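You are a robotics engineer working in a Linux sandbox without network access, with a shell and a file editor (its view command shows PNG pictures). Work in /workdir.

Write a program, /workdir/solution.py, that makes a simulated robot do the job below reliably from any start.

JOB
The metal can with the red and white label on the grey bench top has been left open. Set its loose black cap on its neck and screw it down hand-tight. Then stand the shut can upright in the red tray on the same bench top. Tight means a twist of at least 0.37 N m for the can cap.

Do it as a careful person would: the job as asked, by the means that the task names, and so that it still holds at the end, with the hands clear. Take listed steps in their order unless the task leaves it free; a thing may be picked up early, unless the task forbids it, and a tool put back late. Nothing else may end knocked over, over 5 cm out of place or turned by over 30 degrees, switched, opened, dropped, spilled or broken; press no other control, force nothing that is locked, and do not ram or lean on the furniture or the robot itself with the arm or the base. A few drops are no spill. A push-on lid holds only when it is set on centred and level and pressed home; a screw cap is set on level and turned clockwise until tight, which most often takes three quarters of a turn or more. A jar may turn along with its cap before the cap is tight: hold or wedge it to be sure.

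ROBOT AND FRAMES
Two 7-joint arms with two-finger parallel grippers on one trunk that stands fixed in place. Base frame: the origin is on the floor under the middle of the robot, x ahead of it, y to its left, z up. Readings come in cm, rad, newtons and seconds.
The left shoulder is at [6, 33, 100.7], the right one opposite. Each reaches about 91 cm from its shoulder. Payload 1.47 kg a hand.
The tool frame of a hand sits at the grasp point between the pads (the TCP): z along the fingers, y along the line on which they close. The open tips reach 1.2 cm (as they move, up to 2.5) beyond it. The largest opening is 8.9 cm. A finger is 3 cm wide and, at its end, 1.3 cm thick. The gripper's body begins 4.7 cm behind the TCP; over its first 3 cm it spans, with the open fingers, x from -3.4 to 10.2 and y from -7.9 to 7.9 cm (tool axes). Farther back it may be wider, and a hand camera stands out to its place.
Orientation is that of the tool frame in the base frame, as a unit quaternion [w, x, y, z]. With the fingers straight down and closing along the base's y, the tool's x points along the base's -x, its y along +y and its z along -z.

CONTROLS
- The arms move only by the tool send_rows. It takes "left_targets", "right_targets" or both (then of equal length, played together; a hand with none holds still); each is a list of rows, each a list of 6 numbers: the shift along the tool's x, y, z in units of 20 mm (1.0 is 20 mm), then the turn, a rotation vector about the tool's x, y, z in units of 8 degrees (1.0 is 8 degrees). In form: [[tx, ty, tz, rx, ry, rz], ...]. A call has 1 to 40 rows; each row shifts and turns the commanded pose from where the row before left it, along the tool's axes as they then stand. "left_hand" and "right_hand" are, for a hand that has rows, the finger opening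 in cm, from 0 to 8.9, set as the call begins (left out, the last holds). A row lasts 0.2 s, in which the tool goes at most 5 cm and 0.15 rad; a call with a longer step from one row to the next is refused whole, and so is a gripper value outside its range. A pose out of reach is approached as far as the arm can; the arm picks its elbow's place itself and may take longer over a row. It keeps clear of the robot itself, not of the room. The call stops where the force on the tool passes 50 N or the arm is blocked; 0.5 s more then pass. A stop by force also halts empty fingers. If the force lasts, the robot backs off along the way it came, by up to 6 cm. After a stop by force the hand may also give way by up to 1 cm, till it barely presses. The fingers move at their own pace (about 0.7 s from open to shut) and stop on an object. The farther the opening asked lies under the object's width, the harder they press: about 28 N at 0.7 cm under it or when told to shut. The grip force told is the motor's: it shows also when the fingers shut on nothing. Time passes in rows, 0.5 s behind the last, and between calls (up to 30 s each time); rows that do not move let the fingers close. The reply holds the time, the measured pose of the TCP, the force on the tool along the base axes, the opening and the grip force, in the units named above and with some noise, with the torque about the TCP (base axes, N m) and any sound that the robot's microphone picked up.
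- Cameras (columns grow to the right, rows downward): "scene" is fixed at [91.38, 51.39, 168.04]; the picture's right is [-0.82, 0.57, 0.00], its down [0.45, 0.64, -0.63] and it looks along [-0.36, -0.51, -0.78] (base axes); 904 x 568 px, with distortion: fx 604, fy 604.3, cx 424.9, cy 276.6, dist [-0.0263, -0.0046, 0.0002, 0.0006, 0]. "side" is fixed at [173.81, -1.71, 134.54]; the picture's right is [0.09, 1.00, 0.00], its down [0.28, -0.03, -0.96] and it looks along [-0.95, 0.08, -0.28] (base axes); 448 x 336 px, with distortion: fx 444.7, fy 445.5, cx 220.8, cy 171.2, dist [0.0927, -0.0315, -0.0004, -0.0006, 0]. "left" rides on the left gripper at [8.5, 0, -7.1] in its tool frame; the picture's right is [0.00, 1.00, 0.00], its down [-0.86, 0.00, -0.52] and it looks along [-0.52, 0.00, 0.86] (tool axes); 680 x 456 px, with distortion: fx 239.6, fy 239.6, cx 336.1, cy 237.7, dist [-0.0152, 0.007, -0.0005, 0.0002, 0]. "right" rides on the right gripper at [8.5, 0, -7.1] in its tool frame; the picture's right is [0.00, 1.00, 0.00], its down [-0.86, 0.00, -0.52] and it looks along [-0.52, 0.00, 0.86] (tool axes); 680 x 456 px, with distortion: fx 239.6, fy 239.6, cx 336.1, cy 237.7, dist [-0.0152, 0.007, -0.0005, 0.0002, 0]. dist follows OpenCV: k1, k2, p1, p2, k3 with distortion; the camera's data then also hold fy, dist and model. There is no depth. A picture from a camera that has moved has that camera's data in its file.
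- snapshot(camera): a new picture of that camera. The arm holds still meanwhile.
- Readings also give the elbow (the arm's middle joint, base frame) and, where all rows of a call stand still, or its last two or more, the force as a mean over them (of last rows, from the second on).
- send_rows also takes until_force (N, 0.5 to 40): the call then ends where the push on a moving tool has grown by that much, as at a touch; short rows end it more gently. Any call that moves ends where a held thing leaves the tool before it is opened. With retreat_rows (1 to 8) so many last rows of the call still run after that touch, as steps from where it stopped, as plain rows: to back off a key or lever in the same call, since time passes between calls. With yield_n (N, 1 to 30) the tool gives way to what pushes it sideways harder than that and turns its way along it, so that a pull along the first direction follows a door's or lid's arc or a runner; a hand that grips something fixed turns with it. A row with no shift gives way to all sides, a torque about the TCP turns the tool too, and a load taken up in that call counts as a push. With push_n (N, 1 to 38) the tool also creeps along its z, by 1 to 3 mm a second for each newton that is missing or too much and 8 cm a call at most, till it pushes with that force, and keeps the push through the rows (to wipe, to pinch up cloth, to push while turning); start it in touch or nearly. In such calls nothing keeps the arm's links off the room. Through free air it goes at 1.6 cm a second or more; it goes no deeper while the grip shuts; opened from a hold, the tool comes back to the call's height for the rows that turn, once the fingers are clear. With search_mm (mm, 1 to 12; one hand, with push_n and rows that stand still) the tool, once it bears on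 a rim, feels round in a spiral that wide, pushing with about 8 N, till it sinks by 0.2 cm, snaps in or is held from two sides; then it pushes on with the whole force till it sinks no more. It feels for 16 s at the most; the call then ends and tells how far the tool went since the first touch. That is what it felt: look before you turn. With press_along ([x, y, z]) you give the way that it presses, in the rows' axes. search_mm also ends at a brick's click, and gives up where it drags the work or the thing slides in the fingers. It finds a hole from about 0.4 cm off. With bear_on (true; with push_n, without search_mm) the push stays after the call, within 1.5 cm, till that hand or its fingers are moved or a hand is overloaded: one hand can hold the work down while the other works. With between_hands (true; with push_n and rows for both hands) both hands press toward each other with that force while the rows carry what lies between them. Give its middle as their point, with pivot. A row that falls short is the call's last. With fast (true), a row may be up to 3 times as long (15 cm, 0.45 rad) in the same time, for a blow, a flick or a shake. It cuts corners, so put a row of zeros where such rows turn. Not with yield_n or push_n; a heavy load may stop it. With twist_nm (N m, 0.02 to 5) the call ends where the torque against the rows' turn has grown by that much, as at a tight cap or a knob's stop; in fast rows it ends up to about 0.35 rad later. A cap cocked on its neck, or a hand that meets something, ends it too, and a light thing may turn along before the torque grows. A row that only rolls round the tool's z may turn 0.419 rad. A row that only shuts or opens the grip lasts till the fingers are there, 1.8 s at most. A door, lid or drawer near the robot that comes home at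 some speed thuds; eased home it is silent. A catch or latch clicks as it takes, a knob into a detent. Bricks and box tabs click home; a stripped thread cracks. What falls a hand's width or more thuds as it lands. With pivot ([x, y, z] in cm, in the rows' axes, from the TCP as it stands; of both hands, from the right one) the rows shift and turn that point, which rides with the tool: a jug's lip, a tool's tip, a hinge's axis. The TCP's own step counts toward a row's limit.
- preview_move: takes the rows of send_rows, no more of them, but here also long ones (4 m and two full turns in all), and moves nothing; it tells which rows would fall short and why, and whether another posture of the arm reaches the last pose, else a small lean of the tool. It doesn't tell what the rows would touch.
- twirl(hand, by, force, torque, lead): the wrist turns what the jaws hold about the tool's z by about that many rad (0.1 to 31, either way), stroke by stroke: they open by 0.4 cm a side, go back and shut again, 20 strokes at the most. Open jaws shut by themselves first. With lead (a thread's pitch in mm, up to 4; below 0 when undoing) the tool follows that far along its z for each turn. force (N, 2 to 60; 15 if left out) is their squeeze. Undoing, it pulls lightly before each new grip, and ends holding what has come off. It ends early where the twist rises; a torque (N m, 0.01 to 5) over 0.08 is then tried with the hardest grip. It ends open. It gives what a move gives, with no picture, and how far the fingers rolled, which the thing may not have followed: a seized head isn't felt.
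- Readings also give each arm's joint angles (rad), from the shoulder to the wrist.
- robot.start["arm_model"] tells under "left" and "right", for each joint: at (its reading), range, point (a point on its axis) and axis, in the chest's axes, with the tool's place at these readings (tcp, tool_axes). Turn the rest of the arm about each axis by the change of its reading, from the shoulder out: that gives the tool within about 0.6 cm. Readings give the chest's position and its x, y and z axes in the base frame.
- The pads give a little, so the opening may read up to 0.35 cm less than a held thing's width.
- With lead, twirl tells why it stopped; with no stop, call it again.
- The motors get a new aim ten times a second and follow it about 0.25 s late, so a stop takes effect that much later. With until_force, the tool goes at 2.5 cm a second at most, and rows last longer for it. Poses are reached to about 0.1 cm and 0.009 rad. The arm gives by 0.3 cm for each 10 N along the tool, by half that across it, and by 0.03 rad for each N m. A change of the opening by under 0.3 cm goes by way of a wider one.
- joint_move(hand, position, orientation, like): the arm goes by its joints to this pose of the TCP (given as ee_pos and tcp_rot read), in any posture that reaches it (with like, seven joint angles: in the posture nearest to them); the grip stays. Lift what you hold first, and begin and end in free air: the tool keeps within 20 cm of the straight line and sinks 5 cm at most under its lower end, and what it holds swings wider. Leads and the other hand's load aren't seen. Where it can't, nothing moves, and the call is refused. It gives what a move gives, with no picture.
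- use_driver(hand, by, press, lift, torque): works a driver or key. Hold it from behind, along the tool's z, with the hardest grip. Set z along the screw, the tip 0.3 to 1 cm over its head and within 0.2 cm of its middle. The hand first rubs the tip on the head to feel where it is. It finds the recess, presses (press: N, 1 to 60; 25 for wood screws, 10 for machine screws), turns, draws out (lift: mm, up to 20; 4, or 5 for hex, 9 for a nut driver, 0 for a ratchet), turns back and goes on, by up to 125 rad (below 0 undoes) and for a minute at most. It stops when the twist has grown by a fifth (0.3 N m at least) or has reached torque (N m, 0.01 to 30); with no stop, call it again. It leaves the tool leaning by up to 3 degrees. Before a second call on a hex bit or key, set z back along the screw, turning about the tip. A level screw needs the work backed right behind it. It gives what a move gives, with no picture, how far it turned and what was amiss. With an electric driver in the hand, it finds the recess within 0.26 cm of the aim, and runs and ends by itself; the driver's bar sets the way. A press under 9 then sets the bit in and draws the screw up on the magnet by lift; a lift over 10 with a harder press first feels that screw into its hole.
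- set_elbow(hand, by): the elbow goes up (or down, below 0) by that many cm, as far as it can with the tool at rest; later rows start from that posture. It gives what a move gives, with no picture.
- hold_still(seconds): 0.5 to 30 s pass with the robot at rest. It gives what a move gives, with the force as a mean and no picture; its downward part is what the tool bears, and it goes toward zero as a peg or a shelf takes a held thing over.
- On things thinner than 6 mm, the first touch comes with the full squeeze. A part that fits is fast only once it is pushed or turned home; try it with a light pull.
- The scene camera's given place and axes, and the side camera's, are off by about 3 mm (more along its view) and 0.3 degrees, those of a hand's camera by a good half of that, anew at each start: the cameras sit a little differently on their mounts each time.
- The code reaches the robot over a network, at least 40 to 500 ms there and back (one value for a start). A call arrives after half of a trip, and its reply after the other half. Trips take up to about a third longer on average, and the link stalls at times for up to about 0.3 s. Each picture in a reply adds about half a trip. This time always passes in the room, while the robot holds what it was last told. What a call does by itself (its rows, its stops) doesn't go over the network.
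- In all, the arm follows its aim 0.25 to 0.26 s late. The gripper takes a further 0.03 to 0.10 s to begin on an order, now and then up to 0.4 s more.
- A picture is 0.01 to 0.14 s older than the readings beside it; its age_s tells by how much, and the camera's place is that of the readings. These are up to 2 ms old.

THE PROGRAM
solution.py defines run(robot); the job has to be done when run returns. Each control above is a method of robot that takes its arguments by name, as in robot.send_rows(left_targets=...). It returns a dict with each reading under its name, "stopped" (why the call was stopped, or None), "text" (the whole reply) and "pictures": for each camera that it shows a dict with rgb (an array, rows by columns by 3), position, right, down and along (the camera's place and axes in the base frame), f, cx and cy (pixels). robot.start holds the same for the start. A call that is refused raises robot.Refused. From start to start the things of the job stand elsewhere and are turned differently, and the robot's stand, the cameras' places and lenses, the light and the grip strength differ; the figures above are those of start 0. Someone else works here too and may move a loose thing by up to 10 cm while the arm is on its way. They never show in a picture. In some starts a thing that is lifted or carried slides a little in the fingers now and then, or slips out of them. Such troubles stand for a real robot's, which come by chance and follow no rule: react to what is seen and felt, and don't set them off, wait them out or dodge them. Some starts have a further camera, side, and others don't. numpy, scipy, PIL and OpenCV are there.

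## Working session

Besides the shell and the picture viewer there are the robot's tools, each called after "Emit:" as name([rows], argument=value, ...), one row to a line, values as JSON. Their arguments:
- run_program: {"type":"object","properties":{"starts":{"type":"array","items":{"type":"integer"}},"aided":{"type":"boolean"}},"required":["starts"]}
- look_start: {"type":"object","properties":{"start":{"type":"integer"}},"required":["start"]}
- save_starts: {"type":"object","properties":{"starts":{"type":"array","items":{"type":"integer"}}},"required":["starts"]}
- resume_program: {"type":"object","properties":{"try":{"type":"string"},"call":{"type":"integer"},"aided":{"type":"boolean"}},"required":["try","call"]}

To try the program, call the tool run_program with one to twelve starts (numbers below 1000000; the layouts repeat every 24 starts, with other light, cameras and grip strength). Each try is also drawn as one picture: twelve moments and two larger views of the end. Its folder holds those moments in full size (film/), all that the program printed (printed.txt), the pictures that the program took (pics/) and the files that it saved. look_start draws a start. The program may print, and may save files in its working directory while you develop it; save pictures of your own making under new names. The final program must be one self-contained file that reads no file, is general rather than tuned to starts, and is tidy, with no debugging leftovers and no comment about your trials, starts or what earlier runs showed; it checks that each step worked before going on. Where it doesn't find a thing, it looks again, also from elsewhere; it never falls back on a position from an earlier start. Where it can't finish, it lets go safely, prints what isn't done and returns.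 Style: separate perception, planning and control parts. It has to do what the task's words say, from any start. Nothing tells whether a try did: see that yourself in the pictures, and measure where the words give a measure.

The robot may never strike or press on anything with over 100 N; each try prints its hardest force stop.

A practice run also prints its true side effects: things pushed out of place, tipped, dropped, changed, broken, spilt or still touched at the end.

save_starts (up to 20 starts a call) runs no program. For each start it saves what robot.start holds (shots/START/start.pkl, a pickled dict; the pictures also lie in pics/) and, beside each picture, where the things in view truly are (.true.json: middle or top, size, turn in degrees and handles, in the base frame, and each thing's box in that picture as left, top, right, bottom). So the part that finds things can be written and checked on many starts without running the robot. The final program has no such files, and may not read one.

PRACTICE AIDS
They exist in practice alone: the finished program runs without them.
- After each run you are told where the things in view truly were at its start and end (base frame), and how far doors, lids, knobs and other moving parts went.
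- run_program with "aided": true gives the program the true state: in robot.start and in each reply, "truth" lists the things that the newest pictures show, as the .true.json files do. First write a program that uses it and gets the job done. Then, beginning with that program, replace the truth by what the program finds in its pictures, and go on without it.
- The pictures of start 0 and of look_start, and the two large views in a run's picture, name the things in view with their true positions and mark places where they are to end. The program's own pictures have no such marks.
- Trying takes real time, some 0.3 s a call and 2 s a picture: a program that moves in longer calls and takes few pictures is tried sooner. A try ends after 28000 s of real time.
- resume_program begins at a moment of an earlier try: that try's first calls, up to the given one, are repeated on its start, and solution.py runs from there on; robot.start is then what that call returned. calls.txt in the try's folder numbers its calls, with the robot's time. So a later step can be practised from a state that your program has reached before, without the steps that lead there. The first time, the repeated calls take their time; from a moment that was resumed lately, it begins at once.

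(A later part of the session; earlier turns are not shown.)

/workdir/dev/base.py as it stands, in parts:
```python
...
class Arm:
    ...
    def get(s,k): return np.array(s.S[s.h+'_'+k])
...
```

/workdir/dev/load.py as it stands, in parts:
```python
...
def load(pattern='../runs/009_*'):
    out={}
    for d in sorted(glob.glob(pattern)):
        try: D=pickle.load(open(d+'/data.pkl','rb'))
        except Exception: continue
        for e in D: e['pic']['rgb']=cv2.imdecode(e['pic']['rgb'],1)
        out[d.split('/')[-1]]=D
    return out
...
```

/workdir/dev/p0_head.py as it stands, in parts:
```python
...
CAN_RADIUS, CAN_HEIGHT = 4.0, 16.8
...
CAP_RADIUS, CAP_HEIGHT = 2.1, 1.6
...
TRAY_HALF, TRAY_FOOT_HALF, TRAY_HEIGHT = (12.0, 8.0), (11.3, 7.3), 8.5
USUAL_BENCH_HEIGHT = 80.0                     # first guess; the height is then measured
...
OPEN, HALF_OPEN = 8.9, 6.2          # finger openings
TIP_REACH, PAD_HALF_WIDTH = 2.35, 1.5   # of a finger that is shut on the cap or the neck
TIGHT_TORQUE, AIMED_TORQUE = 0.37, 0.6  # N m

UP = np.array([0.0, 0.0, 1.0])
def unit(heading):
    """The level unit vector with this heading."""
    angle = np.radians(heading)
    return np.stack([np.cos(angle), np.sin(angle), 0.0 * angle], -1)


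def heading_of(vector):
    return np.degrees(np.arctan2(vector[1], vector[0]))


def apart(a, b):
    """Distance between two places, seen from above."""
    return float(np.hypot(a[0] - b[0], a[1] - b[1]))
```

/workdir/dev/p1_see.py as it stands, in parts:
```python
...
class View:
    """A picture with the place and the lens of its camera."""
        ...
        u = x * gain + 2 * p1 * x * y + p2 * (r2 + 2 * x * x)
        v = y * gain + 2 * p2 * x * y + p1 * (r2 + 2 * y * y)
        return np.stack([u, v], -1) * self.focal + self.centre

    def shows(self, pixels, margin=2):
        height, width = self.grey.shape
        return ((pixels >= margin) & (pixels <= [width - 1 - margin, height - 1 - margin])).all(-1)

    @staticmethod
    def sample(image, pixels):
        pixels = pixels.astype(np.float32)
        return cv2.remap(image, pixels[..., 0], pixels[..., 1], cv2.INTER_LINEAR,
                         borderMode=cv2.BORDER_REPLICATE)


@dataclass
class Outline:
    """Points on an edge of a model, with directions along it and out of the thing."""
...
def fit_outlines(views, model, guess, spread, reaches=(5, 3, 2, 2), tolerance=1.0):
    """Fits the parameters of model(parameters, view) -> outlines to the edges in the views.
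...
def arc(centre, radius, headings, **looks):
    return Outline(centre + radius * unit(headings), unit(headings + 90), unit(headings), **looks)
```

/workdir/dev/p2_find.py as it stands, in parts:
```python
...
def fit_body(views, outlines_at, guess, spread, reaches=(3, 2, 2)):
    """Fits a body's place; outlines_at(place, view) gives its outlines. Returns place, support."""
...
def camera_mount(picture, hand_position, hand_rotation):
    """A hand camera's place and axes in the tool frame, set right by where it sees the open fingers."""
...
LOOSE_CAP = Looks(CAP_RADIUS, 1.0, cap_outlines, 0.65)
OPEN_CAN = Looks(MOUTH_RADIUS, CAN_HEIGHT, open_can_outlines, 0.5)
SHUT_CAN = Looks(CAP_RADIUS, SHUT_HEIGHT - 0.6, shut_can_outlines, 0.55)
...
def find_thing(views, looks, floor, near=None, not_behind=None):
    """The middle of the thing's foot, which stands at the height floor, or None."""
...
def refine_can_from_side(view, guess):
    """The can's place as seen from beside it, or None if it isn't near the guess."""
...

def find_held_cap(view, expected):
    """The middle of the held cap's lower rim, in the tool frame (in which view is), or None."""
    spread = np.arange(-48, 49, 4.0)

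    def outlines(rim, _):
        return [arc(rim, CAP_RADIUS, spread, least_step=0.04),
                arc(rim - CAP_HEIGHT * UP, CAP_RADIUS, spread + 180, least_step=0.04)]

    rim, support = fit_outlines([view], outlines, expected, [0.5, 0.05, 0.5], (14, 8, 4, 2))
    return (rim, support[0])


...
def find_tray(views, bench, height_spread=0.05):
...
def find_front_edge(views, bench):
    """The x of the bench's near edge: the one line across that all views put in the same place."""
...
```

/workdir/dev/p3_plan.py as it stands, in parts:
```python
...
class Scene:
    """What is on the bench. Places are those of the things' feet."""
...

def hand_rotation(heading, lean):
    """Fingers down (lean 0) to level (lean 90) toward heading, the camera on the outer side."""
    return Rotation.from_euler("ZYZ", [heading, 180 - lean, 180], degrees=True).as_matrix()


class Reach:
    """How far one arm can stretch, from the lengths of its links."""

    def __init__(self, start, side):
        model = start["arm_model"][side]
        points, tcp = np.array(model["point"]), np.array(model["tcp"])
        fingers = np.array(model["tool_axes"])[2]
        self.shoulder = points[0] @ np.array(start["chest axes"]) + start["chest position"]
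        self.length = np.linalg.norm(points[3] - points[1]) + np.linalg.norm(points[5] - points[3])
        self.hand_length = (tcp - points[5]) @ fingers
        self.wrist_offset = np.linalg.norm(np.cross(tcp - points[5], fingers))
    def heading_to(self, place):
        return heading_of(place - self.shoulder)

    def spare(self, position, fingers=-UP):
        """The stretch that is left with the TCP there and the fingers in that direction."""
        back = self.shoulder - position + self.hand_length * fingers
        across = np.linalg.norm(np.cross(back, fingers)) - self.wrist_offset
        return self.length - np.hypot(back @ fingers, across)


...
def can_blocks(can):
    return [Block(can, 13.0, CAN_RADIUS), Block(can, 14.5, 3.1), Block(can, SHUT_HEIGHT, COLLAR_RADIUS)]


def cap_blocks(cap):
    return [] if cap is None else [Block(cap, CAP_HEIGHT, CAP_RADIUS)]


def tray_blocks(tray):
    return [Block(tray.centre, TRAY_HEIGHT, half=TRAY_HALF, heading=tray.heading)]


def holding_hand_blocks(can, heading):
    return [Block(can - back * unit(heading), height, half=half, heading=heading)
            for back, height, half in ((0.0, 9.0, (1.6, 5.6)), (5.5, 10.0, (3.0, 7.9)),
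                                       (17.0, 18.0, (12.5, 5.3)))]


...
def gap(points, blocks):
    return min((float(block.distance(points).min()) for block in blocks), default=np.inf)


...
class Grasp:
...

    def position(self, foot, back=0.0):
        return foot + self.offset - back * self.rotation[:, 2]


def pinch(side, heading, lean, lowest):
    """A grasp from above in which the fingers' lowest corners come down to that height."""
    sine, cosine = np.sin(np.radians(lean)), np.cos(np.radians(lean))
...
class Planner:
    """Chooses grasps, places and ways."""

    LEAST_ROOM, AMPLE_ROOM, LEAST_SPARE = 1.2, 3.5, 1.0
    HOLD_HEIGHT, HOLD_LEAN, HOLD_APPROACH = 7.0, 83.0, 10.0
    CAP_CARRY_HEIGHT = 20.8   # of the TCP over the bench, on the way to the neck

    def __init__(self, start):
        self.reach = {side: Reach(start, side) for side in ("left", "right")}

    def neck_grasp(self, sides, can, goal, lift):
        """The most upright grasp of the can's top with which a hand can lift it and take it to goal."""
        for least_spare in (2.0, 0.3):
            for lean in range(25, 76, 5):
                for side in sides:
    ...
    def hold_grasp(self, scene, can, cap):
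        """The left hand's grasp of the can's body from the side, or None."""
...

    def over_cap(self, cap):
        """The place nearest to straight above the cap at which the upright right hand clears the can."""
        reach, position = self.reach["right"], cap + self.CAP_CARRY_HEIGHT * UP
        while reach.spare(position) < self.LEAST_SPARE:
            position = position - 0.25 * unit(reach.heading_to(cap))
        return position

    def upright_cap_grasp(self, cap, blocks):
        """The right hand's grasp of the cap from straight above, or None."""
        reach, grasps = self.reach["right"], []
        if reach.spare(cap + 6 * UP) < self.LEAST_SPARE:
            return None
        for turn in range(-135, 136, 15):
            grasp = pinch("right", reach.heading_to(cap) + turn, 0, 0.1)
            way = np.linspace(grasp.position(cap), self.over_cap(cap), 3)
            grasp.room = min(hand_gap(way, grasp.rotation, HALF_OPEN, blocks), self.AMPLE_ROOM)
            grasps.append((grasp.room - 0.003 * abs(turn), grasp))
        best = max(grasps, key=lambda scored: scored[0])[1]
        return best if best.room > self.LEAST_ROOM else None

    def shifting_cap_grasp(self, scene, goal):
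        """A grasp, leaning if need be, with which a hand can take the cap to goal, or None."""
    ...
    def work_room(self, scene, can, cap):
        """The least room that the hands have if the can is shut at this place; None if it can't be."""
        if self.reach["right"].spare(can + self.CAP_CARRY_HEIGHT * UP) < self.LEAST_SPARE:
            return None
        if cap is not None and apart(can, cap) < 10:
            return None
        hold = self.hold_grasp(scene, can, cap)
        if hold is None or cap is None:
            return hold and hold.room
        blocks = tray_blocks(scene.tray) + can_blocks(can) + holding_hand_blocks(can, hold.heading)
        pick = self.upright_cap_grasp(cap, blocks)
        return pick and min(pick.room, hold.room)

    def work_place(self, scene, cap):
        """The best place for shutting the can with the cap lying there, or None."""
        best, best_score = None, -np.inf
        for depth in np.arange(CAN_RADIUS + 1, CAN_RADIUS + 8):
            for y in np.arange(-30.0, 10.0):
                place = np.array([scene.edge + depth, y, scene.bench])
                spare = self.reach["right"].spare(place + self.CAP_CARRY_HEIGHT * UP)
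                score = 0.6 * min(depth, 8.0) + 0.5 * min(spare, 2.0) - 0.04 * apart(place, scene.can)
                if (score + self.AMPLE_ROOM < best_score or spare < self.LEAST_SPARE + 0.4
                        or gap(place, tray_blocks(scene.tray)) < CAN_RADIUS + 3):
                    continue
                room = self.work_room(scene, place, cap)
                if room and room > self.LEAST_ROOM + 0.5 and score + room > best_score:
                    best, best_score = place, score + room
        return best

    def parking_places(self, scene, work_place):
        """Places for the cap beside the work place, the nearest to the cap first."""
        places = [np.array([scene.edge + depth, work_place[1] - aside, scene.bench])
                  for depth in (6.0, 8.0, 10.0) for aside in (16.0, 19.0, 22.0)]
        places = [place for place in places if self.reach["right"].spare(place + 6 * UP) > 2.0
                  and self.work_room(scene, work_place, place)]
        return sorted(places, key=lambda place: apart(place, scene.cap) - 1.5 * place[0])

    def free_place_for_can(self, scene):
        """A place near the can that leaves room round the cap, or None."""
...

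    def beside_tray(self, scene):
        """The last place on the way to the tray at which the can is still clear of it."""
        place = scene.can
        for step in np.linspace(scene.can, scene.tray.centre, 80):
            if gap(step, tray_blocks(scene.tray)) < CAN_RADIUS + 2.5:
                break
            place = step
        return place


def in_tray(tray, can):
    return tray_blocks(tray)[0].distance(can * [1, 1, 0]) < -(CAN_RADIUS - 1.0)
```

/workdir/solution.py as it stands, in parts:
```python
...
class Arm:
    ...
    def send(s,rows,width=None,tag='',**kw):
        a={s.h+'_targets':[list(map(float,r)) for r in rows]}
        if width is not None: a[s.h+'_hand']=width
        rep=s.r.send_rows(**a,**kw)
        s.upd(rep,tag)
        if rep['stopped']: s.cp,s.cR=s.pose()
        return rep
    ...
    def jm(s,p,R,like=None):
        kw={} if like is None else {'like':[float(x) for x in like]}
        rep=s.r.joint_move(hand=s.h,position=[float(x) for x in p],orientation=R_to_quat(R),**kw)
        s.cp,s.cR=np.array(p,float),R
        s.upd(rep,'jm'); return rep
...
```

```bash
cd /workdir; cat dev/t_plan.py dev/load.py dev/exp5.py dev/exp4.py dev/exp3.py dev/exp2.py; cat dev/exp6.py; nproc; cat summ.py
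```

```text
exec(open('p0_head.py').read()+open('p1_see.py').read()+open('p2_find.py').read()+open('p3_plan.py').read())
from load import *
import time
for i in range(24):
    s=pickle.load(open(f'../shots/{i}/start.pkl','rb'))
    th={t['name']:t for f in glob.glob(f'../shots/{i}/pics/*.true.json') for t in json.load(open(f))['things']}
    V=[View(p) for p in s['pictures'].values()]
    can=np.array(th['empty cement can']['centre'][:2]+[80.]); tr=th['red parts tray']
    cap=find_thing(V,LOOSE_CAP,80,near=np.array([72,-20]),not_behind=can); edge=find_front_edge(V,80)
    if cap is None: print(i,'no cap'); continue
    sc=Scene(80,round(edge/5)*5,Tray(np.array(tr['centre'][:2]+[80.]),tr['yaw']),can,cap)
    P=Planner(s); t0=time.time()
    here=P.work_room(sc,can,cap); w=P.work_place(sc,cap)
    o=f'{i} edge {edge} can {can[:2]} cap {cap[:2].round()} here {here} '
    if w is None:
        w=P.work_place(sc,None); pk=P.parking_places(sc,w); g=P.shifting_cap_grasp(sc,pk[0])
        o+=f'PARK {pk[0][:2]} {g and (g.side,round(g.heading),g.lean,round(g.room,1))} '; sc.cap=cap=pk[0]; w=P.work_place(sc,cap)
    g=P.neck_grasp(('right','left'),can,w,1); g2=P.neck_grasp(('left',),w,sc.tray.centre,10)
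    print(o,'work',w[:2],round(P.work_room(sc,w,cap),1),'hold',P.hold_grasp(sc,w,cap).heading,g.side,g.lean,g2.lean,len(P.low_way(sc,w) or []),round(time.time()-t0,1))
import pickle,glob,cv2,numpy as np,json
from scipy.spatial.transform import Rotation
np.set_printoptions(precision=2,suppress=True,linewidth=150)
def load(pattern='../runs/009_*'):
    out={}
    for d in sorted(glob.glob(pattern)):
        try: D=pickle.load(open(d+'/data.pkl','rb'))
        except Exception: continue
        for e in D: e['pic']['rgb']=cv2.imdecode(e['pic']['rgb'],1)
        out[d.split('/')[-1]]=D
    return out
def Rof(read,h):
    q=read[h+'_tcp_rot']; return Rotation.from_quat([q[1],q[2],q[3],q[0]]).as_matrix()
def run(robot):
    E=Exp(robot);Rr=E.R;L=E.L
    R=tool_R(0,0,180)
    import io,contextlib
    def cap(): return [(t['centre'],t.get('tilt')) for t in E.S['truth'] if 'can' in t['name']]
    for dx,dy in ((0,0),(.15,0),(0,.2),(-.3,0),(0,-.35),(.5,0),(0,.6),(-.8,0)):
        with contextlib.redirect_stdout(io.StringIO()):
            Rr.move([64.9+dx,-7+dy,100],R)
            Rr.move([64.9+dx,-7+dy,97],step=.3,until_force=3)
            a=(Rr.pose()[0],cap()[1])
            Rr.send([[0]*6]*6,push_n=5,tag='push'); Rr.cp=Rr.pose()[0]
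            b=(Rr.pose()[0],cap()[1],Rr.get('wrist_force'))
        print(dx,dy,'touch',*a,'push',*b)
        if b[0][2]>98.6:
            rep=Rr.send([[0]*6]*6,push_n=8,search_mm=6,tag='search'); Rr.cp=Rr.pose()[0]
            print(extra(rep),cap())
        with contextlib.redirect_stdout(io.StringIO()):
            Rr.move(Rr.cp+[0,0,2],step=.5)
        print('   lifted',Rr.pose()[0],cap(),Rr.get('wrist_force'),Rr.get('width'))
def run(robot):
    E=Exp(robot);Rr=E.R;L=E.L
    def turn(deg,**kw):
        n=int(np.ceil(abs(deg)/16)); 
        Rr.send([[0,0,deg/360*.3/2/n,0,0,deg/8/n]]*n+[[0]*6]*4,tag=f'turn{deg}',**kw)
        print('      yaw',np.degrees(np.arctan2(Rr.pose()[1][1,0],Rr.pose()[1][0,0])).round(1),L.get('torque'),[(t['centre'][2],t.get('yaw')) for t in E.S['truth'] if 'can' in t['name']])
    # roll open hand back first
    Rr.grip(6)
    Rr.send([[0,0,0,0,0,-2]]*11)
    Rr.grip(0)
    for d in (60,60,60,30,20,10,10,5,5,5,5,5,5,5,5,5,5,10,10): turn(d)
    Rr.grip(6);E.tr()
def run(robot):
    E=Exp(robot);Rr=E.R;L=E.L
    R=tool_R(0,0,180)
    Rr.move([64.9,-7,101],R);E.tr()
    E.sn('above','right')
    Rr.move([64.9,-7,96],step=.3,until_force=4);E.tr()
    E.sn('on','right');E.sn('onl','left')
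    Rr.send([[0]*6]*5,push_n=5,tag='push');E.tr()
    for i in range(4):
        rep=robot.twirl(hand='right',by=3.0,force=20,torque=0.55,lead=3.0)
        Rr.upd(rep,'twirl');print(extra(rep),[k for k in rep if not k.startswith(('left_','right_'))]);E.tr()
        if rep['stopped']: break
    E.sn('end','right');E.sn('endl','left')
def truth(S,name):
    for t in S['truth']:
        if name in t['name'] and (name!='can' or 'cap' not in t['name']): return t
def run(robot):
    S=dict(robot.start)
    L=Arm(robot,'left',S);Rr=Arm(robot,'right',S)
    def tr():
        print('   ',[(t['name'][-6:],t['centre'],t.get('yaw'),t.get('tilt')) for t in S['truth'] if 'can' in t['name']])
    pics={}
    def sn(tag,cam):
        rep=robot.snapshot(camera=cam); S.update(rep); pics[tag]=rep['pictures'][cam]; pickle.dump(pics,open('pics.pkl','wb'))
    can=np.array([78.3,-5.5,96.9]); cap=np.array([72,-20,81.6]); W=np.array([65,-7,96.9])
    Rr.jm([60,-18,116],tool_R(15,35,180),like=[.3,0,0,1.4,0,1,0])
    L.jm([50,25,116],tool_R(-10,35,180),like=[.3,0,0,1.4,0,1,0])
    sn('over','right')
    R=tool_R(21,50,180)
    Rr.move(can-R[:,2]*6,R,width=6.5)
    Rr.move(can,R,step=1.5)
    Rr.grip(0)
    Rr.send([[0]*6]*5,tag='still')
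    sn('neck','right')
    Rr.move(can+[0,0,1.2],step=.5)
    Rr.send([[0]*6]*5,tag='still');tr()
    Rr.move(W+[0,0,1.2],step=1.5);tr()
    Rr.move(W+[0,0,-.5],step=.2,until_force=3);tr()
    Rr.grip(6.5);tr()
    Rr.move(W-R[:,2]*6)
    Rr.move([62,-22,108],tool_R(10,10,180))
    Rr.move(cap+[-3,0,8],tool_R(0,0,180))
    sn('cap','right')
    Rr.move(cap+[0,0,3],tool_R(0,0,180),width=6)
    Rr.move(cap+[0,0,-1.5],step=.3,until_force=3)
    Rr.move(Rr.cp+[0,0,.4])
    Rr.grip(0);tr()
    Rr.move(Rr.cp+[0,0,3]);tr()
    sn('capheld','right')
    Rr.move([65,-22,102]);tr()
    RL=tool_R(-25,82,180)
    G=np.array([65,-7,87.])
    L.move(G-RL[:,2]*14+[0,0,10],RL)
    L.move(G-RL[:,2]*10,RL)
    sn('l10','left')
    L.move(G,RL,step=1.5,until_force=5);tr()
    L.grip(0);tr()
    sn('lheld','left')
    sn('sc','scene')
def run(robot):
    import io,contextlib
    E=Exp(robot);Rr=E.R;L=E.L
    data=[]; known={}
    def sn(tag,cam):
        rep=robot.snapshot(camera=cam); E.S.update(rep)
        for t in rep.get('truth',[]): known[t['name']]=t
        p=dict(rep['pictures'][cam]); p['rgb']=cv2.imencode('.png',p['rgb'])[1]
        data.append(dict(tag=tag,cam=cam,pic=p,truth=dict(known),read={k:v for k,v in rep.items() if k not in('pictures','truth','text')}))
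    def keep(): 
        for t in E.S.get('truth',[]): known[t['name']]=t
    for cam,p in robot.start['pictures'].items():
        keep(); p=dict(p); p['rgb']=cv2.imencode('.png',p['rgb'])[1]
        data.append(dict(tag='start',cam=cam,pic=p,truth=dict(known),read={k:v for k,v in robot.start.items() if k not in('pictures','truth','text')}))
    with contextlib.redirect_stdout(io.StringIO()):
        Rr.jm([54,-20,116],tool_R(15,42,180),like=[.3,0,0,1.4,0,1,0])
        L.jm([54,24,116],tool_R(-10,42,180),like=[.3,0,0,1.4,0,1,0])
        sn('over','right');sn('over','left')
        can=np.array(known['empty cement can']['centre'])+[0,0,9]
        h=np.degrees(np.arctan2(can[1]+33,can[0]-6)); d=np.hypot(can[1]+33,can[0]-6)
        R=tool_R(h,float(np.interp(d,[66,75,82,88],[15,30,45,65])),180)
        Rr.move(can-R[:,2]*6+[0,0,2],R,width=6.5); sn('can','right')
        Rr.move([60,-22,106],tool_R(10,15,180)); sn('mid','right')
    pickle.dump(data,open('data.pkl','wb'))
    for d in data[-4:]: print([t['centre'] for n,t in d['truth'].items() if 'can' in n or 'red parts' in n])
2
import pickle,json,glob,numpy as np,sys
from PIL import Image, ImageDraw
ss=sorted(int(p.split('/')[1]) for p in glob.glob('shots/*/start.pkl'))
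for i in ss:
    s=pickle.load(open(f'shots/{i}/start.pkl','rb'))
    th={}
    for f in glob.glob(f'shots/{i}/pics/*.true.json'):
        for t in json.load(open(f))['things']: th[t['name']]=t
    sc=s['pictures']['scene']
    print(i,list(s['pictures']),s['chest position'],s['left_ee_pos'],s['right_ee_pos'],sc['position'],sc['along'],sc['f'],sc['rgb'].shape,s['pictures']['left']['f'])
    for n,t in th.items(): print('    ',n,t['centre'],t['size'],t['yaw'],t['foot_top_z'])
for k in range(0,len(ss),6):
    im=Image.new('RGB',(904*2,568*3))
    for j,i in enumerate(ss[k:k+6]):
        a=Image.open(f'shots/{i}/pics/000_scene.png'); ImageDraw.Draw(a).text((5,5),str(i),fill='yellow')
        im.paste(a,((j%2)*904,(j//2)*568))
    im.save(f'pics/sheet{k//6}.png')
```

View /workdir/start0/pics/000_scene.png

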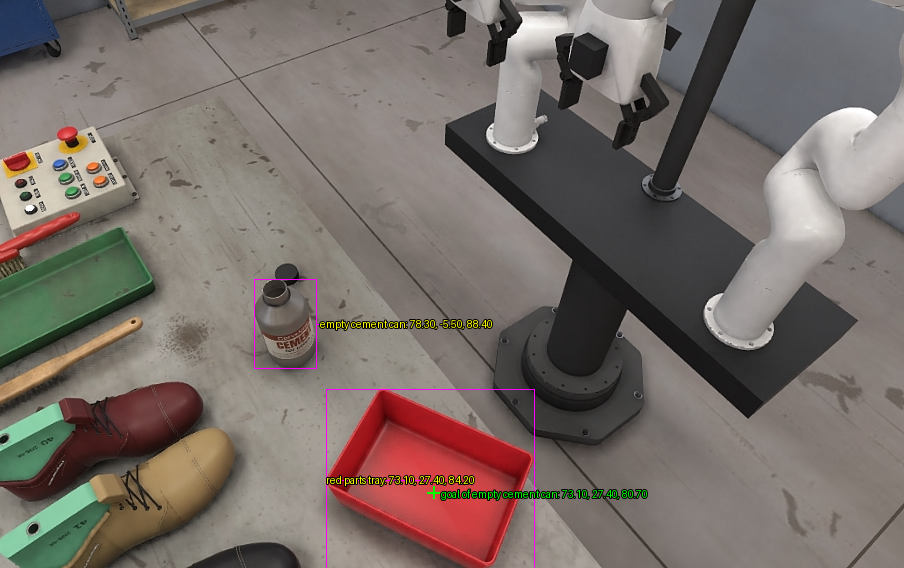

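```bash
cd /workdir; for i in $(seq 0 23); do python3 - <<EOF
import json,glob
f=sorted(glob.glob('shots/$i/pics/*scene*.true.json'))[0]
d=json.load(open(f))
T=d if isinstance(d,list) else d.get('things',d)
print($i,[(t['name'][:14],t.get('centre',t.get('top')),t.get('yaw')) for t in T if any(k in t['name'] for k in ('can','tray'))])
EOF
done; cat shots/0/pics/*scene*.true.json | head -80
```

```text
0 [('empty cement c', [78.3, -5.5, 88.4], -178.0), ('red parts tray', [73.1, 27.4, 84.2], 119.0)]
1 [('empty cement c', [58.4, -11.5, 88.4], -2.0), ('red parts tray', [65.3, 37.9, 84.2], -22.0)]
2 [('empty cement c', [75.6, -1.4, 88.4], -69.0), ('red parts tray', [71.0, 28.3, 84.2], -109.0)]
3 [('empty cement c', [77.1, 9.1, 88.4], -177.0), ('red parts tray', [67.7, 29.2, 84.2], -89.0), ('can cap', [67.0, -15.0, 80.8], -90.0)]
4 [('empty cement c', [88.1, -1.5, 88.4], -7.0), ('red parts tray', [70.9, 22.6, 84.2], -43.0)]
5 [('empty cement c', [71.9, 2.2, 88.4], 33.0), ('red parts tray', [72.0, 37.5, 84.2], 77.0)]
6 [('empty cement c', [81.4, -7.7, 88.4], 77.0), ('red parts tray', [66.1, 33.0, 84.2], 35.0)]
7 [('empty cement c', [73.7, -5.6, 88.4], -4.0), ('red parts tray', [71.4, 38.2, 84.2], -15.0)]
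8 [('empty cement c', [79.3, -1.1, 88.4], 147.0), ('red parts tray', [73.3, 27.8, 84.2], 116.0)]
9 [('empty cement c', [82.6, -13.9, 88.4], 92.0), ('red parts tray', [73.5, 30.3, 84.2], -21.0)]
10 [('empty cement c', [73.4, -10.2, 88.4], -84.0), ('red parts tray', [70.0, 6.5, 84.2], 8.0), ('can cap', [67.0, -20.0, 80.8], -90.0)]
11 [('empty cement c', [70.3, -10.2, 88.4], 180.0), ('red parts tray', [70.4, 23.0, 84.2], 70.0)]
12 [('empty cement c', [83.6, -0.6, 88.4], 136.0), ('red parts tray', [71.0, 47.4, 84.2], -54.0)]
13 [('empty cement c', [66.8, 3.0, 88.4], 38.0), ('red parts tray', [72.8, 29.7, 84.2], 80.0)]
14 [('empty cement c', [79.8, 9.1, 88.4], 151.0), ('red parts tray', [67.0, 30.9, 84.2], -78.0)]
15 [('empty cement c', [81.8, -9.2, 88.4], 41.0), ('red parts tray', [71.6, 40.3, 84.2], 15.0)]
16 [('empty cement c', [76.7, -3.3, 88.4], 129.0), ('red parts tray', [74.3, 34.0, 84.2], 67.0)]
17 [('empty cement c', [78.4, -8.7, 88.4], -73.0), ('red parts tray', [72.4, 19.6, 84.2], -90.0)]
18 [('empty cement c', [77.5, -6.4, 88.4], -7.0), ('red parts tray', [70.8, 30.5, 84.2], 23.0)]
19 [('empty cement c', [73.2, -9.8, 88.4], -109.0), ('red parts tray', [74.0, 10.7, 84.2], -151.0)]
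20 [('empty cement c', [80.6, 3.9, 88.4], -59.0), ('red parts tray', [67.6, 31.8, 84.2], -152.0), ('can cap', [67.0, -25.0, 80.8], -90.0)]
21 [('empty cement c', [83.6, -5.4, 88.4], 32.0), ('red parts tray', [70.7, 18.8, 84.2], 69.0)]
22 [('empty cement c', [78.1, -7.9, 88.4], -88.0), ('red parts tray', [80.8, 11.0, 84.2], -102.0)]
23 [('empty cement c', [79.0, -12.1, 88.4], -49.0), ('red parts tray', [70.9, 8.2, 84.2], -2.0)]
{"time_s": 0.0, "things": [{"name": "empty cement can", "centre": [78.3, -5.5, 88.4], "size": [8.0, 8.0, 16.8], "yaw": -178.0, "tilt": 0, "foot_top_z": [80.0, 96.8], "box": [254, 279, 316, 368]}, {"name": "red parts tray", "centre": [73.1, 27.4, 84.2], "size": [24.0, 16.0, 8.5], "yaw": 119.0, "tilt": 0, "foot_top_z": [80.0, 88.5], "box": [326, 389, 534, 574]}]}
```

```bash
cd /workdir/dev && cp p2_find.py p2_find.v1 && cp p3_plan.py p3_plan.v1 && python3 - <<'EOF'
import re
s=open('p2_find.py').read()
a=s.index('def find_held_cap'); b=s.index('@dataclass\nclass Tray')
s=s[:a]+'''def find_held_cap(view, expected, heading):
    """The foot of a cap between upright fingers whose camera stands toward heading, or None."""
    spread, slides = np.arange(-48, 49, 4.0), np.array([unit(heading), UP])

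    def outlines(slide, _):
        foot = expected + slide @ slides
        return [arc(foot, CAP_RADIUS, heading + spread, least_step=0.04),
                arc(foot + CAP_HEIGHT * UP, CAP_RADIUS, heading + 180 + spread, least_step=0.04)]

    slide, support = fit_outlines([view], outlines, [0, 0], [0.5, 0.5], (14, 8, 4, 2))
    return expected + slide @ slides if support.min() > 0.6 else None


'''+s[b:]
s=s.rstrip('\n')+'''


def find_bench_height(views):
    """The bench's height, from two views of the tray and of the open can, or None."""
    tray = find_tray(views, USUAL_BENCH_HEIGHT, height_spread=5.0)
    can = tray and find_thing(views, OPEN_CAN, tray.centre[2])
    if can is None:
        return None
    foot, support = fit_body(views, open_can_outlines, can, [1, 1, 1], (8, 5, 3, 2))
    return foot[2] if np.sort(support.mean(1))[-2] > OPEN_CAN.least_support else None


'''
open('p2_find.py','w').write(s)

s=open('p3_plan.py').read()
s=s.replace('''def hand_rotation(heading, lean):
    """Fingers down (lean 0) to level (lean 90) toward heading, the camera on the outer side."""
    return Rotation.from_euler("ZYZ", [heading, 180 - lean, 180], degrees=True).as_matrix()
''','''def hand_rotation(heading, lean):
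    """Fingers down (lean 0) to level (lean 90) toward heading, the camera on the outer side."""
    return Rotation.from_euler("ZYZ", [heading, 180 - lean, 180], degrees=True).as_matrix()


@dataclass
class Pose:
    position: np.ndarray
    heading: float
    lean: float = 0.0

    def shifted(self, back=0.0, up=0.0):
        fingers = hand_rotation(self.heading, self.lean)[:, 2]
        return replace(self, position=self.position - back * fingers + up * UP)
''')
s=s.replace('''    def position(self, foot, back=0.0):
        return foot + self.offset - back * self.rotation[:, 2]
''','''    def position(self, foot, back=0.0):
        return foot + self.offset - back * self.rotation[:, 2]

    def pose(self, foot, back=0.0, up=0.0):
        return Pose(self.position(foot, back) + up * UP, self.heading, self.lean)
''')
s=s.replace('''    CAP_CARRY_HEIGHT = 20.8   # of the TCP over the bench, on the way to the neck
''','''    CAP_CARRY_HEIGHT, CAP_HOVER_HEIGHT = 22.3, 20.5   # of the TCP over the bench
''')
s=s.replace('''    def over_cap(self, cap):
        """The place nearest to straight above the cap at which the upright right hand clears the can."""
        reach, position = self.reach["right"], cap + self.CAP_CARRY_HEIGHT * UP
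        while reach.spare(position) < self.LEAST_SPARE:
            position = position - 0.25 * unit(reach.heading_to(cap))
        return position
''','''    def overhead(self, place):
        """The nearest to straight above a place that the upright right hand gets, higher than the can."""
        reach, position = self.reach["right"], place + self.CAP_CARRY_HEIGHT * UP
        while reach.spare(position) < self.LEAST_SPARE:
            position = position - 0.25 * unit(reach.heading_to(place))
        return position
''').replace('self.over_cap(','self.overhead(')
s=s.replace('spare(can + self.CAP_CARRY_HEIGHT * UP)','spare(can + self.CAP_HOVER_HEIGHT * UP)').replace('spare(place + self.CAP_CARRY_HEIGHT * UP)','spare(place + self.CAP_HOVER_HEIGHT * UP)')
a=s.index('    @staticmethod\n    def low_way'); b=s.index('    def beside_tray')
s=s[:a]+'''    @staticmethod
    def carry_height(scene, goal):
        """How high the can has to be lifted to go straight to goal."""
        way = np.linspace(scene.can, goal, 30)
        heights = [block.height for block in tray_blocks(scene.tray) + cap_blocks(scene.cap)
                   if gap(way, [block]) < min(CAN_RADIUS + 1.0, gap(scene.can, [block]) - 0.3)]
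        return max(heights, default=0.0) + CLEARANCE

'''+s[b:]
s=s.replace('''    def beside_tray(self, scene):''','''    @staticmethod
    def beside_tray(scene):''')
open('p3_plan.py','w').write(s)
s=open('p0_head.py').read()
s=s.replace('''TIGHT_TORQUE,''','''CLEARANCE = 1.3                     # kept under a thing that is carried
TIGHT_TORQUE,''')
open('p0_head.py','w').write(s)
EOF
cat > p4_control.py <<'EOF'
# -------------------------------------------------------------------------------------- control

class Setback(Exception):
    """A step has not gone as planned."""


def required(found, trouble):
    if found is None:
        raise Setback(trouble)
    return found


class Hand:
    """One arm with its gripper and its camera."""

    STILL = [0.0] * 6

    def __init__(self, robot, readings, side, reach):
        self.robot, self.readings, self.side, self.reach = robot, readings, side, reach
        self.mount = camera_mount(robot.start["pictures"][side], self.position, self.rotation)
        self.trail = []   # the poses passed since it took hold of something

    def reading(self, name):
        return np.array(self.readings[f"{self.side}_{name}"])

    @property
    def position(self):
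        return self.reading("ee_pos")

    @property
    def rotation(self):
        return Rotation.from_quat(np.roll(self.reading("tcp_rot"), -1)).as_matrix()

    @property
    def pose(self):
        _, across, fingers = self.rotation.T
        forward = self.reach.heading_to(self.position)
        heading = forward + (heading_of(across) + 270 - forward) % 360 - 180
        return Pose(self.position, heading, np.degrees(np.arctan2(fingers @ unit(heading), -fingers[2])))

    @property
    def width(self):
        return float(self.reading("width"))

    def look(self):
        picture = self.robot.snapshot(camera=self.side)["pictures"][self.side]
        place, axes = self.mount
        return View(picture, self.position + self.rotation @ place, axes @ self.rotation.T)

    def call(self, control, **arguments):
        """Runs one of the robot's controls; returns why it stopped early, or None."""
        reply = getattr(self.robot, control)(**arguments)
        self.readings.update(reply)
        return reply["stopped"]

    def send(self, rows, opening=None, **options):
        if opening is not None:
            options[f"{self.side}_hand"] = opening
        for first in range(0, len(rows), 40):
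            stopped = self.call("send_rows", **{f"{self.side}_targets": rows[first:first + 40]}, **options)
            if stopped:
                return stopped
        return None

    def swing_to(self, pose, posture):
        """Goes to a pose by its joints, whatever way it is turned now."""
        quaternion = np.roll(Rotation.from_matrix(hand_rotation(pose.heading, pose.lean)).as_quat(), 1)
        self.call("joint_move", hand=self.side, position=pose.position.tolist(),
                  orientation=quaternion.tolist(), like=posture)

    def move(self, goal, step=3.0, **options):
        """Goes straight toward goal, step cm a row; returns why it stopped early, or None."""
        here = self.pose
        angles = [(pose.heading, pose.lean) for pose in (here, goal)]
        count = 1 + int(max(np.linalg.norm(goal.position - here.position) / step,
                            np.linalg.norm(np.subtract(*angles)) / 6.5))
        shift = (goal.position - here.position) / count
        frames = [self.rotation] + [hand_rotation(*pair) for pair in np.linspace(*angles, count + 1)[1:]]
        rows = [[*(shift @ a / 2), *(Rotation.from_matrix(a.T @ b).as_rotvec(degrees=True) / 8)]
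                for a, b in zip(frames, frames[1:])]
        return self.send(np.array(rows).tolist(), **options)

    def go(self, goal, within=0.4, **options):
        """Goes to goal and makes sure that it is there, still holding what it held."""
        for _ in range(5):
            stopped = self.move(goal, **options)
            if self.trail and self.width < 1.5:
                raise Setback(f"the {self.side} hand lost what it held")
            miss = np.linalg.norm(goal.position - self.position)
            if stopped or miss < within:
                break
        if miss > within + 0.3:
            raise Setback(f"the {self.side} hand did not get through: {stopped or 'out of reach'}")
        if self.trail:
            self.trail.append(goal)

    def touch_down(self, depth):
        """Sinks gently by at most that depth; tells if it met something."""
        return self.move(self.pose.shifted(up=-depth), step=0.3, until_force=3) is not None

    def take(self, widths, thing):
        """Shuts the fingers and makes sure that they hold something of about that width."""
        self.send([self.STILL] * 4, opening=0.0)
        if not widths[0] < self.width < widths[1]:
            raise Setback(f"the {self.side} hand missed the {thing}")
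        self.trail = [self.pose]

    def let_go(self):
        self.trail = []
        self.send([self.STILL] * 3, opening=OPEN if self.width > HALF_OPEN - 1 else HALF_OPEN)

    def put_down(self, pose, slack):
        """Sets what it holds down, the hand about at pose, and lets go if it stands there."""
        self.go(pose.shifted(up=CLEARANCE), step=1.0, until_force=4)
        if not self.touch_down(CLEARANCE + slack):
            raise Setback("found nothing to set it down on")
        self.let_go()

    def put_back(self):
        """Returns what it still holds by the way that it came, and lets go."""
        if len(self.trail) > 1 and self.width > 1.5:
            for pose in self.trail[:0:-1]:
                self.move(pose, step=1.5)
            self.move(self.trail[0], step=0.5, until_force=3)
        self.let_go()


class Job:
    """The steps of the job, and the choice of the next one."""

    MOST_ROUNDS = 14
    POSTURE = [0.3, 0.0, 0.0, 1.4, 0.0, 1.0, 0.0]   # elbow up, the wrist's roll in mid-range
    VIEWPOINTS = [{"right": Pose(np.array([54.0, -20.0, 116.0]), 15, 42),
                   "left": Pose(np.array([54.0, 24.0, 116.0]), -10, 42)},
                  {"right": Pose(np.array([66.0, -32.0, 116.0]), 10, 35),
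                   "left": Pose(np.array([66.0, 12.0, 116.0]), -10, 35)},
                  {"right": Pose(np.array([72.0, -8.0, 116.0]), 15, 40),
                   "left": Pose(np.array([66.0, 36.0, 116.0]), 0, 35)}]
    CAP_WIDTHS, NECK_WIDTHS, BODY_WIDTHS = (3.8, 4.5), (3.2, 4.5), (7.4, 8.3)
    SEAT_HEADING, SEATED_HEIGHT = 75.0, 15.9   # the hand's heading; the height of the cap's foot

    def __init__(self, robot):
        self.robot = robot
        self.planner = Planner(robot.start)
        readings = dict(robot.start)
        self.hands = {side: Hand(robot, readings, side, self.planner.reach[side])
                      for side in ("right", "left")}
        self.left, self.right = self.hands["left"], self.hands["right"]
        self.bench = self.edge = None
        self.tight = False

    def run(self):
        for side, hand in self.hands.items():
            hand.swing_to(self.VIEWPOINTS[0][side], self.POSTURE)
        for _ in range(self.MOST_ROUNDS):
            try:
                scene = self.survey()
                if self.tight and scene.cap is None and in_tray(scene.tray, scene.can):
                    print("Done: the can is shut tight and stands in the tray.")
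                    return
                self.next_step(scene)
            except (Setback, self.robot.Refused) as setback:
                print(f"Setback: {setback}")
            self.clear_hands()
        print("Not done: " + ("" if self.tight else "the cap is not screwed tight, and ")
              + "the can does not stand shut in the tray.")

    def next_step(self, scene):
        if self.tight and scene.cap is None:
            self.stand_in_tray(scene)
        elif self.planner.work_room(scene, scene.can, scene.cap):
            self.shut_can(scene)
        else:
            self.make_room(scene)

    def clear_hands(self):
        """Both hands let go, draw back along their fingers and return to their viewpoints."""
        for side, hand in self.hands.items():
            if self.bench is not None and hand.position[2] < self.bench + 24:
                hand.put_back()
                hand.move(hand.pose.shifted(back=8), step=1.5)
                hand.move(hand.pose.shifted(up=max(self.bench + 23 - hand.position[2], 0)))
            if np.linalg.norm(hand.position - self.VIEWPOINTS[0][side].position) > 1:
                hand.move(self.VIEWPOINTS[0][side], opening=OPEN)

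    # ---- looking

    def survey(self):
        """Finds all things, from further viewpoints if the first don't show them."""
        views = []
        for viewpoints in self.VIEWPOINTS:
            for side, hand in self.hands.items():
                hand.go(viewpoints[side])
            views += [hand.look() for hand in self.hands.values()]
            if self.bench is None:
                self.bench = find_bench_height(views)
                if self.bench is None:
                    continue
                first_views = [View(picture) for picture in self.robot.start["pictures"].values()]
                self.edge = find_front_edge(views + first_views, self.bench)
            scene = read_scene(views, self.bench, self.edge)
            if scene is not None:
                return scene
        raise Setback("could not find the can, its cap or the tray")

    @staticmethod
    def confirm(hand, looks, place, thing):
        """Where the hand's camera sees a thing, provided that it is still about at that place."""
        found = find_thing([hand.look()], looks, place[2], near=place)
        if found is None or apart(found, place) > 1.2:
            raise Setback(f"the {thing} is no longer where it was")
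        return found

    # ---- moving things

    def make_room(self, scene):
        """Moves the can or the cap so that both hands can work on the can."""
        planner = self.planner
        place = planner.work_place(scene, scene.cap)
        if place is None and scene.cap is not None:
            place = required(planner.work_place(scene, None), "there is no room to work in")
            for parking in planner.parking_places(scene, place):
                grasp = planner.shifting_cap_grasp(scene, parking)
                if grasp is not None:
                    self.move_cap(scene, grasp, parking)
                    return
            place = planner.free_place_for_can(scene)
        self.move_can(scene, required(place, "there is no room to work in"))

    def take_can(self, scene, goal, lift, sides):
        """Takes the can by its top and lifts it a little; returns the hand, the grasp and the place."""
        grasp = required(self.planner.neck_grasp(sides, scene.can, goal, lift), "the can is out of reach")
        hand = self.hands[grasp.side]
        hand.go(grasp.pose(scene.can, back=6, up=2), opening=OPEN)
        can = self.confirm(hand, SHUT_CAN if scene.cap is None else OPEN_CAN, scene.can, "can")
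        hand.go(grasp.pose(can, back=5), within=0.2)
        hand.go(grasp.pose(can), within=0.15, step=1.0, until_force=4)
        hand.take(self.NECK_WIDTHS, "can")
        hand.go(grasp.pose(can, up=CLEARANCE), step=0.5)
        return hand, grasp, can

    def move_can(self, scene, goal):
        lift = self.planner.carry_height(scene, goal)
        hand, grasp, can = self.take_can(scene, goal, lift, ("right", "left"))
        hand.go(grasp.pose(can, up=lift), step=1.0)
        hand.go(grasp.pose(goal, up=lift), step=1.5)
        hand.put_down(grasp.pose(goal), slack=0.6)

    def stand_in_tray(self, scene):
        lift = TRAY_HEIGHT + CLEARANCE
        hand, grasp, _ = self.take_can(scene, scene.tray.centre, lift, ("left", "right"))
        beside = self.planner.beside_tray(scene)
        hand.go(grasp.pose(beside, up=CLEARANCE), step=1.5)
        self.confirm_tray(scene)
        hand.go(grasp.pose(beside, up=lift), step=1.5)
        hand.go(grasp.pose(scene.tray.centre, up=lift), step=1.5)
        self.confirm_tray(scene)
        hand.put_down(grasp.pose(scene.tray.centre, up=0.5), slack=1.2)

    def confirm_tray(self, scene):
        tray = find_tray([hand.look() for hand in self.hands.values()], scene.bench)
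        if tray is None or apart(tray.centre, scene.tray.centre) > 1.5:
            raise Setback("the tray is no longer where it was")

    def take_cap(self, grasp, cap, above):
        """Picks the cap up, coming from the pose above; returns where it lay."""
        hand = self.hands[grasp.side]
        hand.go(above, opening=HALF_OPEN)
        cap = self.confirm(hand, LOOSE_CAP, cap, "cap")
        hand.go(grasp.pose(cap, back=5), within=0.2, step=2.0)
        cap = self.confirm(hand, LOOSE_CAP, cap, "cap")
        hand.go(grasp.pose(cap, back=2.5), within=0.1)
        hand.go(grasp.pose(cap, back=0.3), within=0.1, step=0.5, until_force=3)
        if not hand.touch_down(1.5):
            raise Setback("the fingers did not reach the bench")
        hand.go(hand.pose.shifted(up=0.4), within=0.1)
        hand.take(self.CAP_WIDTHS, "cap")
        return cap

    def move_cap(self, scene, grasp, goal):
        hand = self.hands[grasp.side]
        above = grasp.pose(scene.cap, back=self.planner.CAP_CARRY_HEIGHT)
        cap = self.take_cap(grasp, scene.cap, above)
        there = replace(hand.pose, position=hand.position + goal - cap)
        hand.go(hand.pose.shifted(up=CLEARANCE), step=0.5)
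        hand.go(there.shifted(up=CLEARANCE), step=1.5)
        hand.put_down(there, slack=0.6)

    # ---- shutting the can

    def shut_can(self, scene):
        self.tight = False
        hold = self.planner.hold_grasp(scene, scene.can, scene.cap)
        can = self.hold_can(hold, scene.can)
        if scene.cap is None:
            can = self.look_down_on(can, SHUT_CAN)
        else:
            blocks = tray_blocks(scene.tray) + can_blocks(can) + holding_hand_blocks(can, hold.heading)
            grasp = required(self.planner.upright_cap_grasp(scene.cap, blocks), "no room round the cap")
            above = Pose(self.planner.overhead(scene.cap), grasp.heading)
            cap = self.take_cap(grasp, scene.cap, above)
            overhang = cap - self.right.position
            self.right.go(grasp.pose(cap, up=3), step=1.0)
            self.right.go(above, step=2.0)
            can = self.look_down_on(can, OPEN_CAN)
            self.seat_cap(can, overhang)
        self.screw_cap(can)
        self.tight = True

    def hold_can(self, grasp, can):
        """The left hand takes hold of the can's body and leaves it standing; returns its place."""
        hand, back = self.left, self.planner.HOLD_APPROACH
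        for pose in (grasp.pose(can, back + 4, up=14), grasp.pose(can, back)):
            hand.go(pose, within=0.2, opening=OPEN)
            can = required(refine_can_from_side(hand.look(), can), "the can is no longer where it was")
        hand.go(grasp.pose(can, back=7), within=0.1)
        hand.go(grasp.pose(can), within=0.15, step=1.0, until_force=4)
        hand.take(self.BODY_WIDTHS, "can")
        return can

    def look_down_on(self, can, looks):
        """The can's place as seen by the upright right hand with its camera straight above it."""
        beside = can - self.right.mount[0][0] * unit(self.SEAT_HEADING)
        self.right.go(Pose(self.planner.overhead(beside), self.SEAT_HEADING), within=0.15, step=2.0)
        return self.confirm(self.right, looks, can, "can")

    def seat_cap(self, can, overhang):
        """Lowers the held cap over the neck; overhang leads from the TCP to the cap's foot."""
        hand = self.right

        def hover():
            return Pose(can + (CAN_HEIGHT + 1.0) * UP - overhang, self.SEAT_HEADING)

        def seated():
            return hand.position[2] + overhang[2] - can[2] < self.SEATED_HEIGHT + 0.35

        hand.go(hover().shifted(up=0.5), step=1.5)
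        for _ in range(4):
            cap = find_held_cap(hand.look(), hand.position + overhang, self.SEAT_HEADING)
            overhang = required(cap, "the cap is askew in the fingers") - hand.position
            hand.go(hover(), within=0.04)
            hand.touch_down(2.6)
            hand.send([hand.STILL] * 5, push_n=5)
            if not seated():
                hand.send([hand.STILL] * 5, push_n=8, search_mm=5)
            if seated() and hand.width > self.CAP_WIDTHS[0]:
                hand.let_go()
                return
            hand.go(hover().shifted(up=0.5), step=0.5)
        raise Setback("the cap did not go over the neck")

    def screw_cap(self, can):
        """Runs the seated cap down its thread, then tightens it while the twist is measured."""
        hand = self.right
        grip = can + (self.SEATED_HEIGHT - 0.1 + TIP_REACH) * UP
        hand.go(Pose(grip, self.SEAT_HEADING), within=0.05, step=0.5, opening=HALF_OPEN)
        if not any(hand.call("twirl", hand="right", by=2 * np.pi, force=20, torque=0.3, lead=4)
                   for _ in range(3)):
            raise Setback("the cap turns without getting tight")
        hand.go(Pose(grip - 0.25 * UP, self.SEAT_HEADING), within=0.05, opening=HALF_OPEN)
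        hand.take(self.CAP_WIDTHS, "cap")
        twist = 0.0
        for _ in range(20):
            hand.send([[0, 0, 0, 0, 0, 3 / 8]] + [hand.STILL] * 3)
            twist = max(twist, hand.reading("torque")[2])
            if twist > AIMED_TORQUE:
                break
        hand.let_go()
        if twist < TIGHT_TORQUE + 0.1:
            raise Setback(f"the twist rose to only {twist:.2f} N m")
        print(f"The cap is tightened to {twist:.2f} N m.")


def run(robot):
    Job(robot).run()
EOF
python3 - <<'EOF'
s=open('/workdir/dev/p3_plan.py').read()
a=s.index('@dataclass\nclass Scene'); b=s.index('def hand_rotation')
scene=s[a:b]; s=s[:a]+s[b:]
open('/workdir/dev/p3_plan.py','w').write(s)
f=open('/workdir/dev/p2_find.py').read()
f+=scene+'''def read_scene(views, bench, edge):
    """What the views show, or None if the tray, the can or its cap is missing."""
    tray = find_tray(views, bench)
    if tray is None:
        return None
    can = find_thing(views, OPEN_CAN, bench)
    cap = None if can is None else find_thing(views, LOOSE_CAP, bench, not_behind=can)
    if cap is None:
        can = find_thing(views, SHUT_CAN, bench)
    return None if can is None else Scene(bench, edge, tray, can, cap)


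'''
open('/workdir/dev/p2_find.py','w').write(f)
EOF
cat > debug.py <<'EOF'


# ---- development wrapper
import pickle, time, traceback
np.set_printoptions(precision=2, suppress=True, linewidth=200)
_LOG = []
class _Spy:
    def __init__(s, robot):
        s.r = robot; s.start = robot.start; s.Refused = robot.Refused; s.known = {}; s.n = 0; s.last = dict(robot.start); s.said = {}
        s.note(robot.start)
    def note(s, rep):
        for t in rep.get('truth', []) or []:
            if 'can' in t['name'] or 'red parts' in t['name']:
                s.known[t['name']] = t
                key = (t['centre'], t.get('tilt'), t.get('yaw'))
                if s.said.get(t['name']) != key:
                    s.said[t['name']] = key; print('        TRUE', t['name'][-8:], *key)
    def __getattr__(s, name):
        def f(**kw):
            s.n += 1
            rep = getattr(s.r, name)(**kw)
            if name == 'snapshot':
                p = dict(rep['pictures'][kw['camera']]); p['rgb'] = cv2.imencode('.png', p['rgb'])[1]
                print(f'  #{s.n} snap', kw['camera']); s.note(rep)
                _LOG.append(dict(n=s.n, cam=kw['camera'], pic=p, truth=dict(s.known), read={k: v for k, v in s.last.items() if k.startswith(('left_', 'right_'))}))
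                return rep
            s.last = rep
            h = kw.get('hand') or ('left' if 'left_targets' in kw else 'right')
            opts = {k: v for k, v in kw.items() if not k.endswith('targets') and k not in ('hand', 'position', 'orientation', 'like')}
            extra = [l for l in rep['text'].split('\n') if 'sound' in l.lower() or 'heard' in l.lower() or name == 'twirl' and not l.startswith(('left_', 'right_', 'chest', 't:'))]
            print(f"  #{s.n} [{rep['t']:.0f}] {h[0]} {name[:5]} {len(kw.get(h + '_targets', []))} {opts or ''} p={np.array(rep[h + '_ee_pos'])} F={np.array(rep[h + '_wrist_force']).round(0)} Tz={rep[h + '_torque'][2]} w={rep[h + '_width']} q7={rep[h + '_joint angles'][6]:.1f} {str(rep['stopped'] or '')[:160]} {extra or ''}")
            s.note(rep)
            return rep
        return f
def _traced(name):
    g = globals()[name]
    def f(*a, **k):
        t0 = time.process_time(); out = g(*a, **k)
        print(f'      {name} ->', out, f'({time.process_time() - t0:.1f}s)')
        return out
    globals()[name] = f
for _n in ('read_scene', 'find_bench_height', 'find_held_cap', 'refine_can_from_side', 'find_thing', 'find_tray'): _traced(_n)
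def _step(name):
    g = getattr(Job, name)
    def f(*a, **k):
        print('==', name); return g(*a, **k)
    setattr(Job, name, f)
for _n in [n for n in ('survey', 'move_can', 'move_cap', 'stand_in_tray', 'hold_can', 'take_cap', 'seat_cap', 'screw_cap', 'clear_hands', 'right_can', 'turn_cap_over') if hasattr(Job, n)]: _step(_n)
_run = run
def run(robot):
    try:
        _run(_Spy(robot))
    finally:
        pickle.dump(dict(log=_LOG, start={k: v for k, v in robot.start.items() if k != 'truth'}), open('data.pkl', 'wb'))
EOF
cat > build.sh <<'EOF'
#!/bin/sh
cd /workdir/dev
cat p0_head.py p1_see.py p2_find.py p3_plan.py p4_control.py > ../solution.py
[ "$1" = debug ] && cat debug.py >> ../solution.py
[ -n "$2" ] && cat $2 >> ../solution.py
python3 -m pyflakes ../solution.py 2>/dev/null; python3 -c "import ast;ast.parse(open('../solution.py').read())"; wc -l ../solution.py
EOF
chmod +x build.sh; ./build.sh debug; python3 -c "import scipy,cv2,numpy;print(scipy.__version__,cv2.__version__,numpy.__version__)"
```

```text
1138 ../solution.py
1.16.1 4.12.0 2.3.5
```

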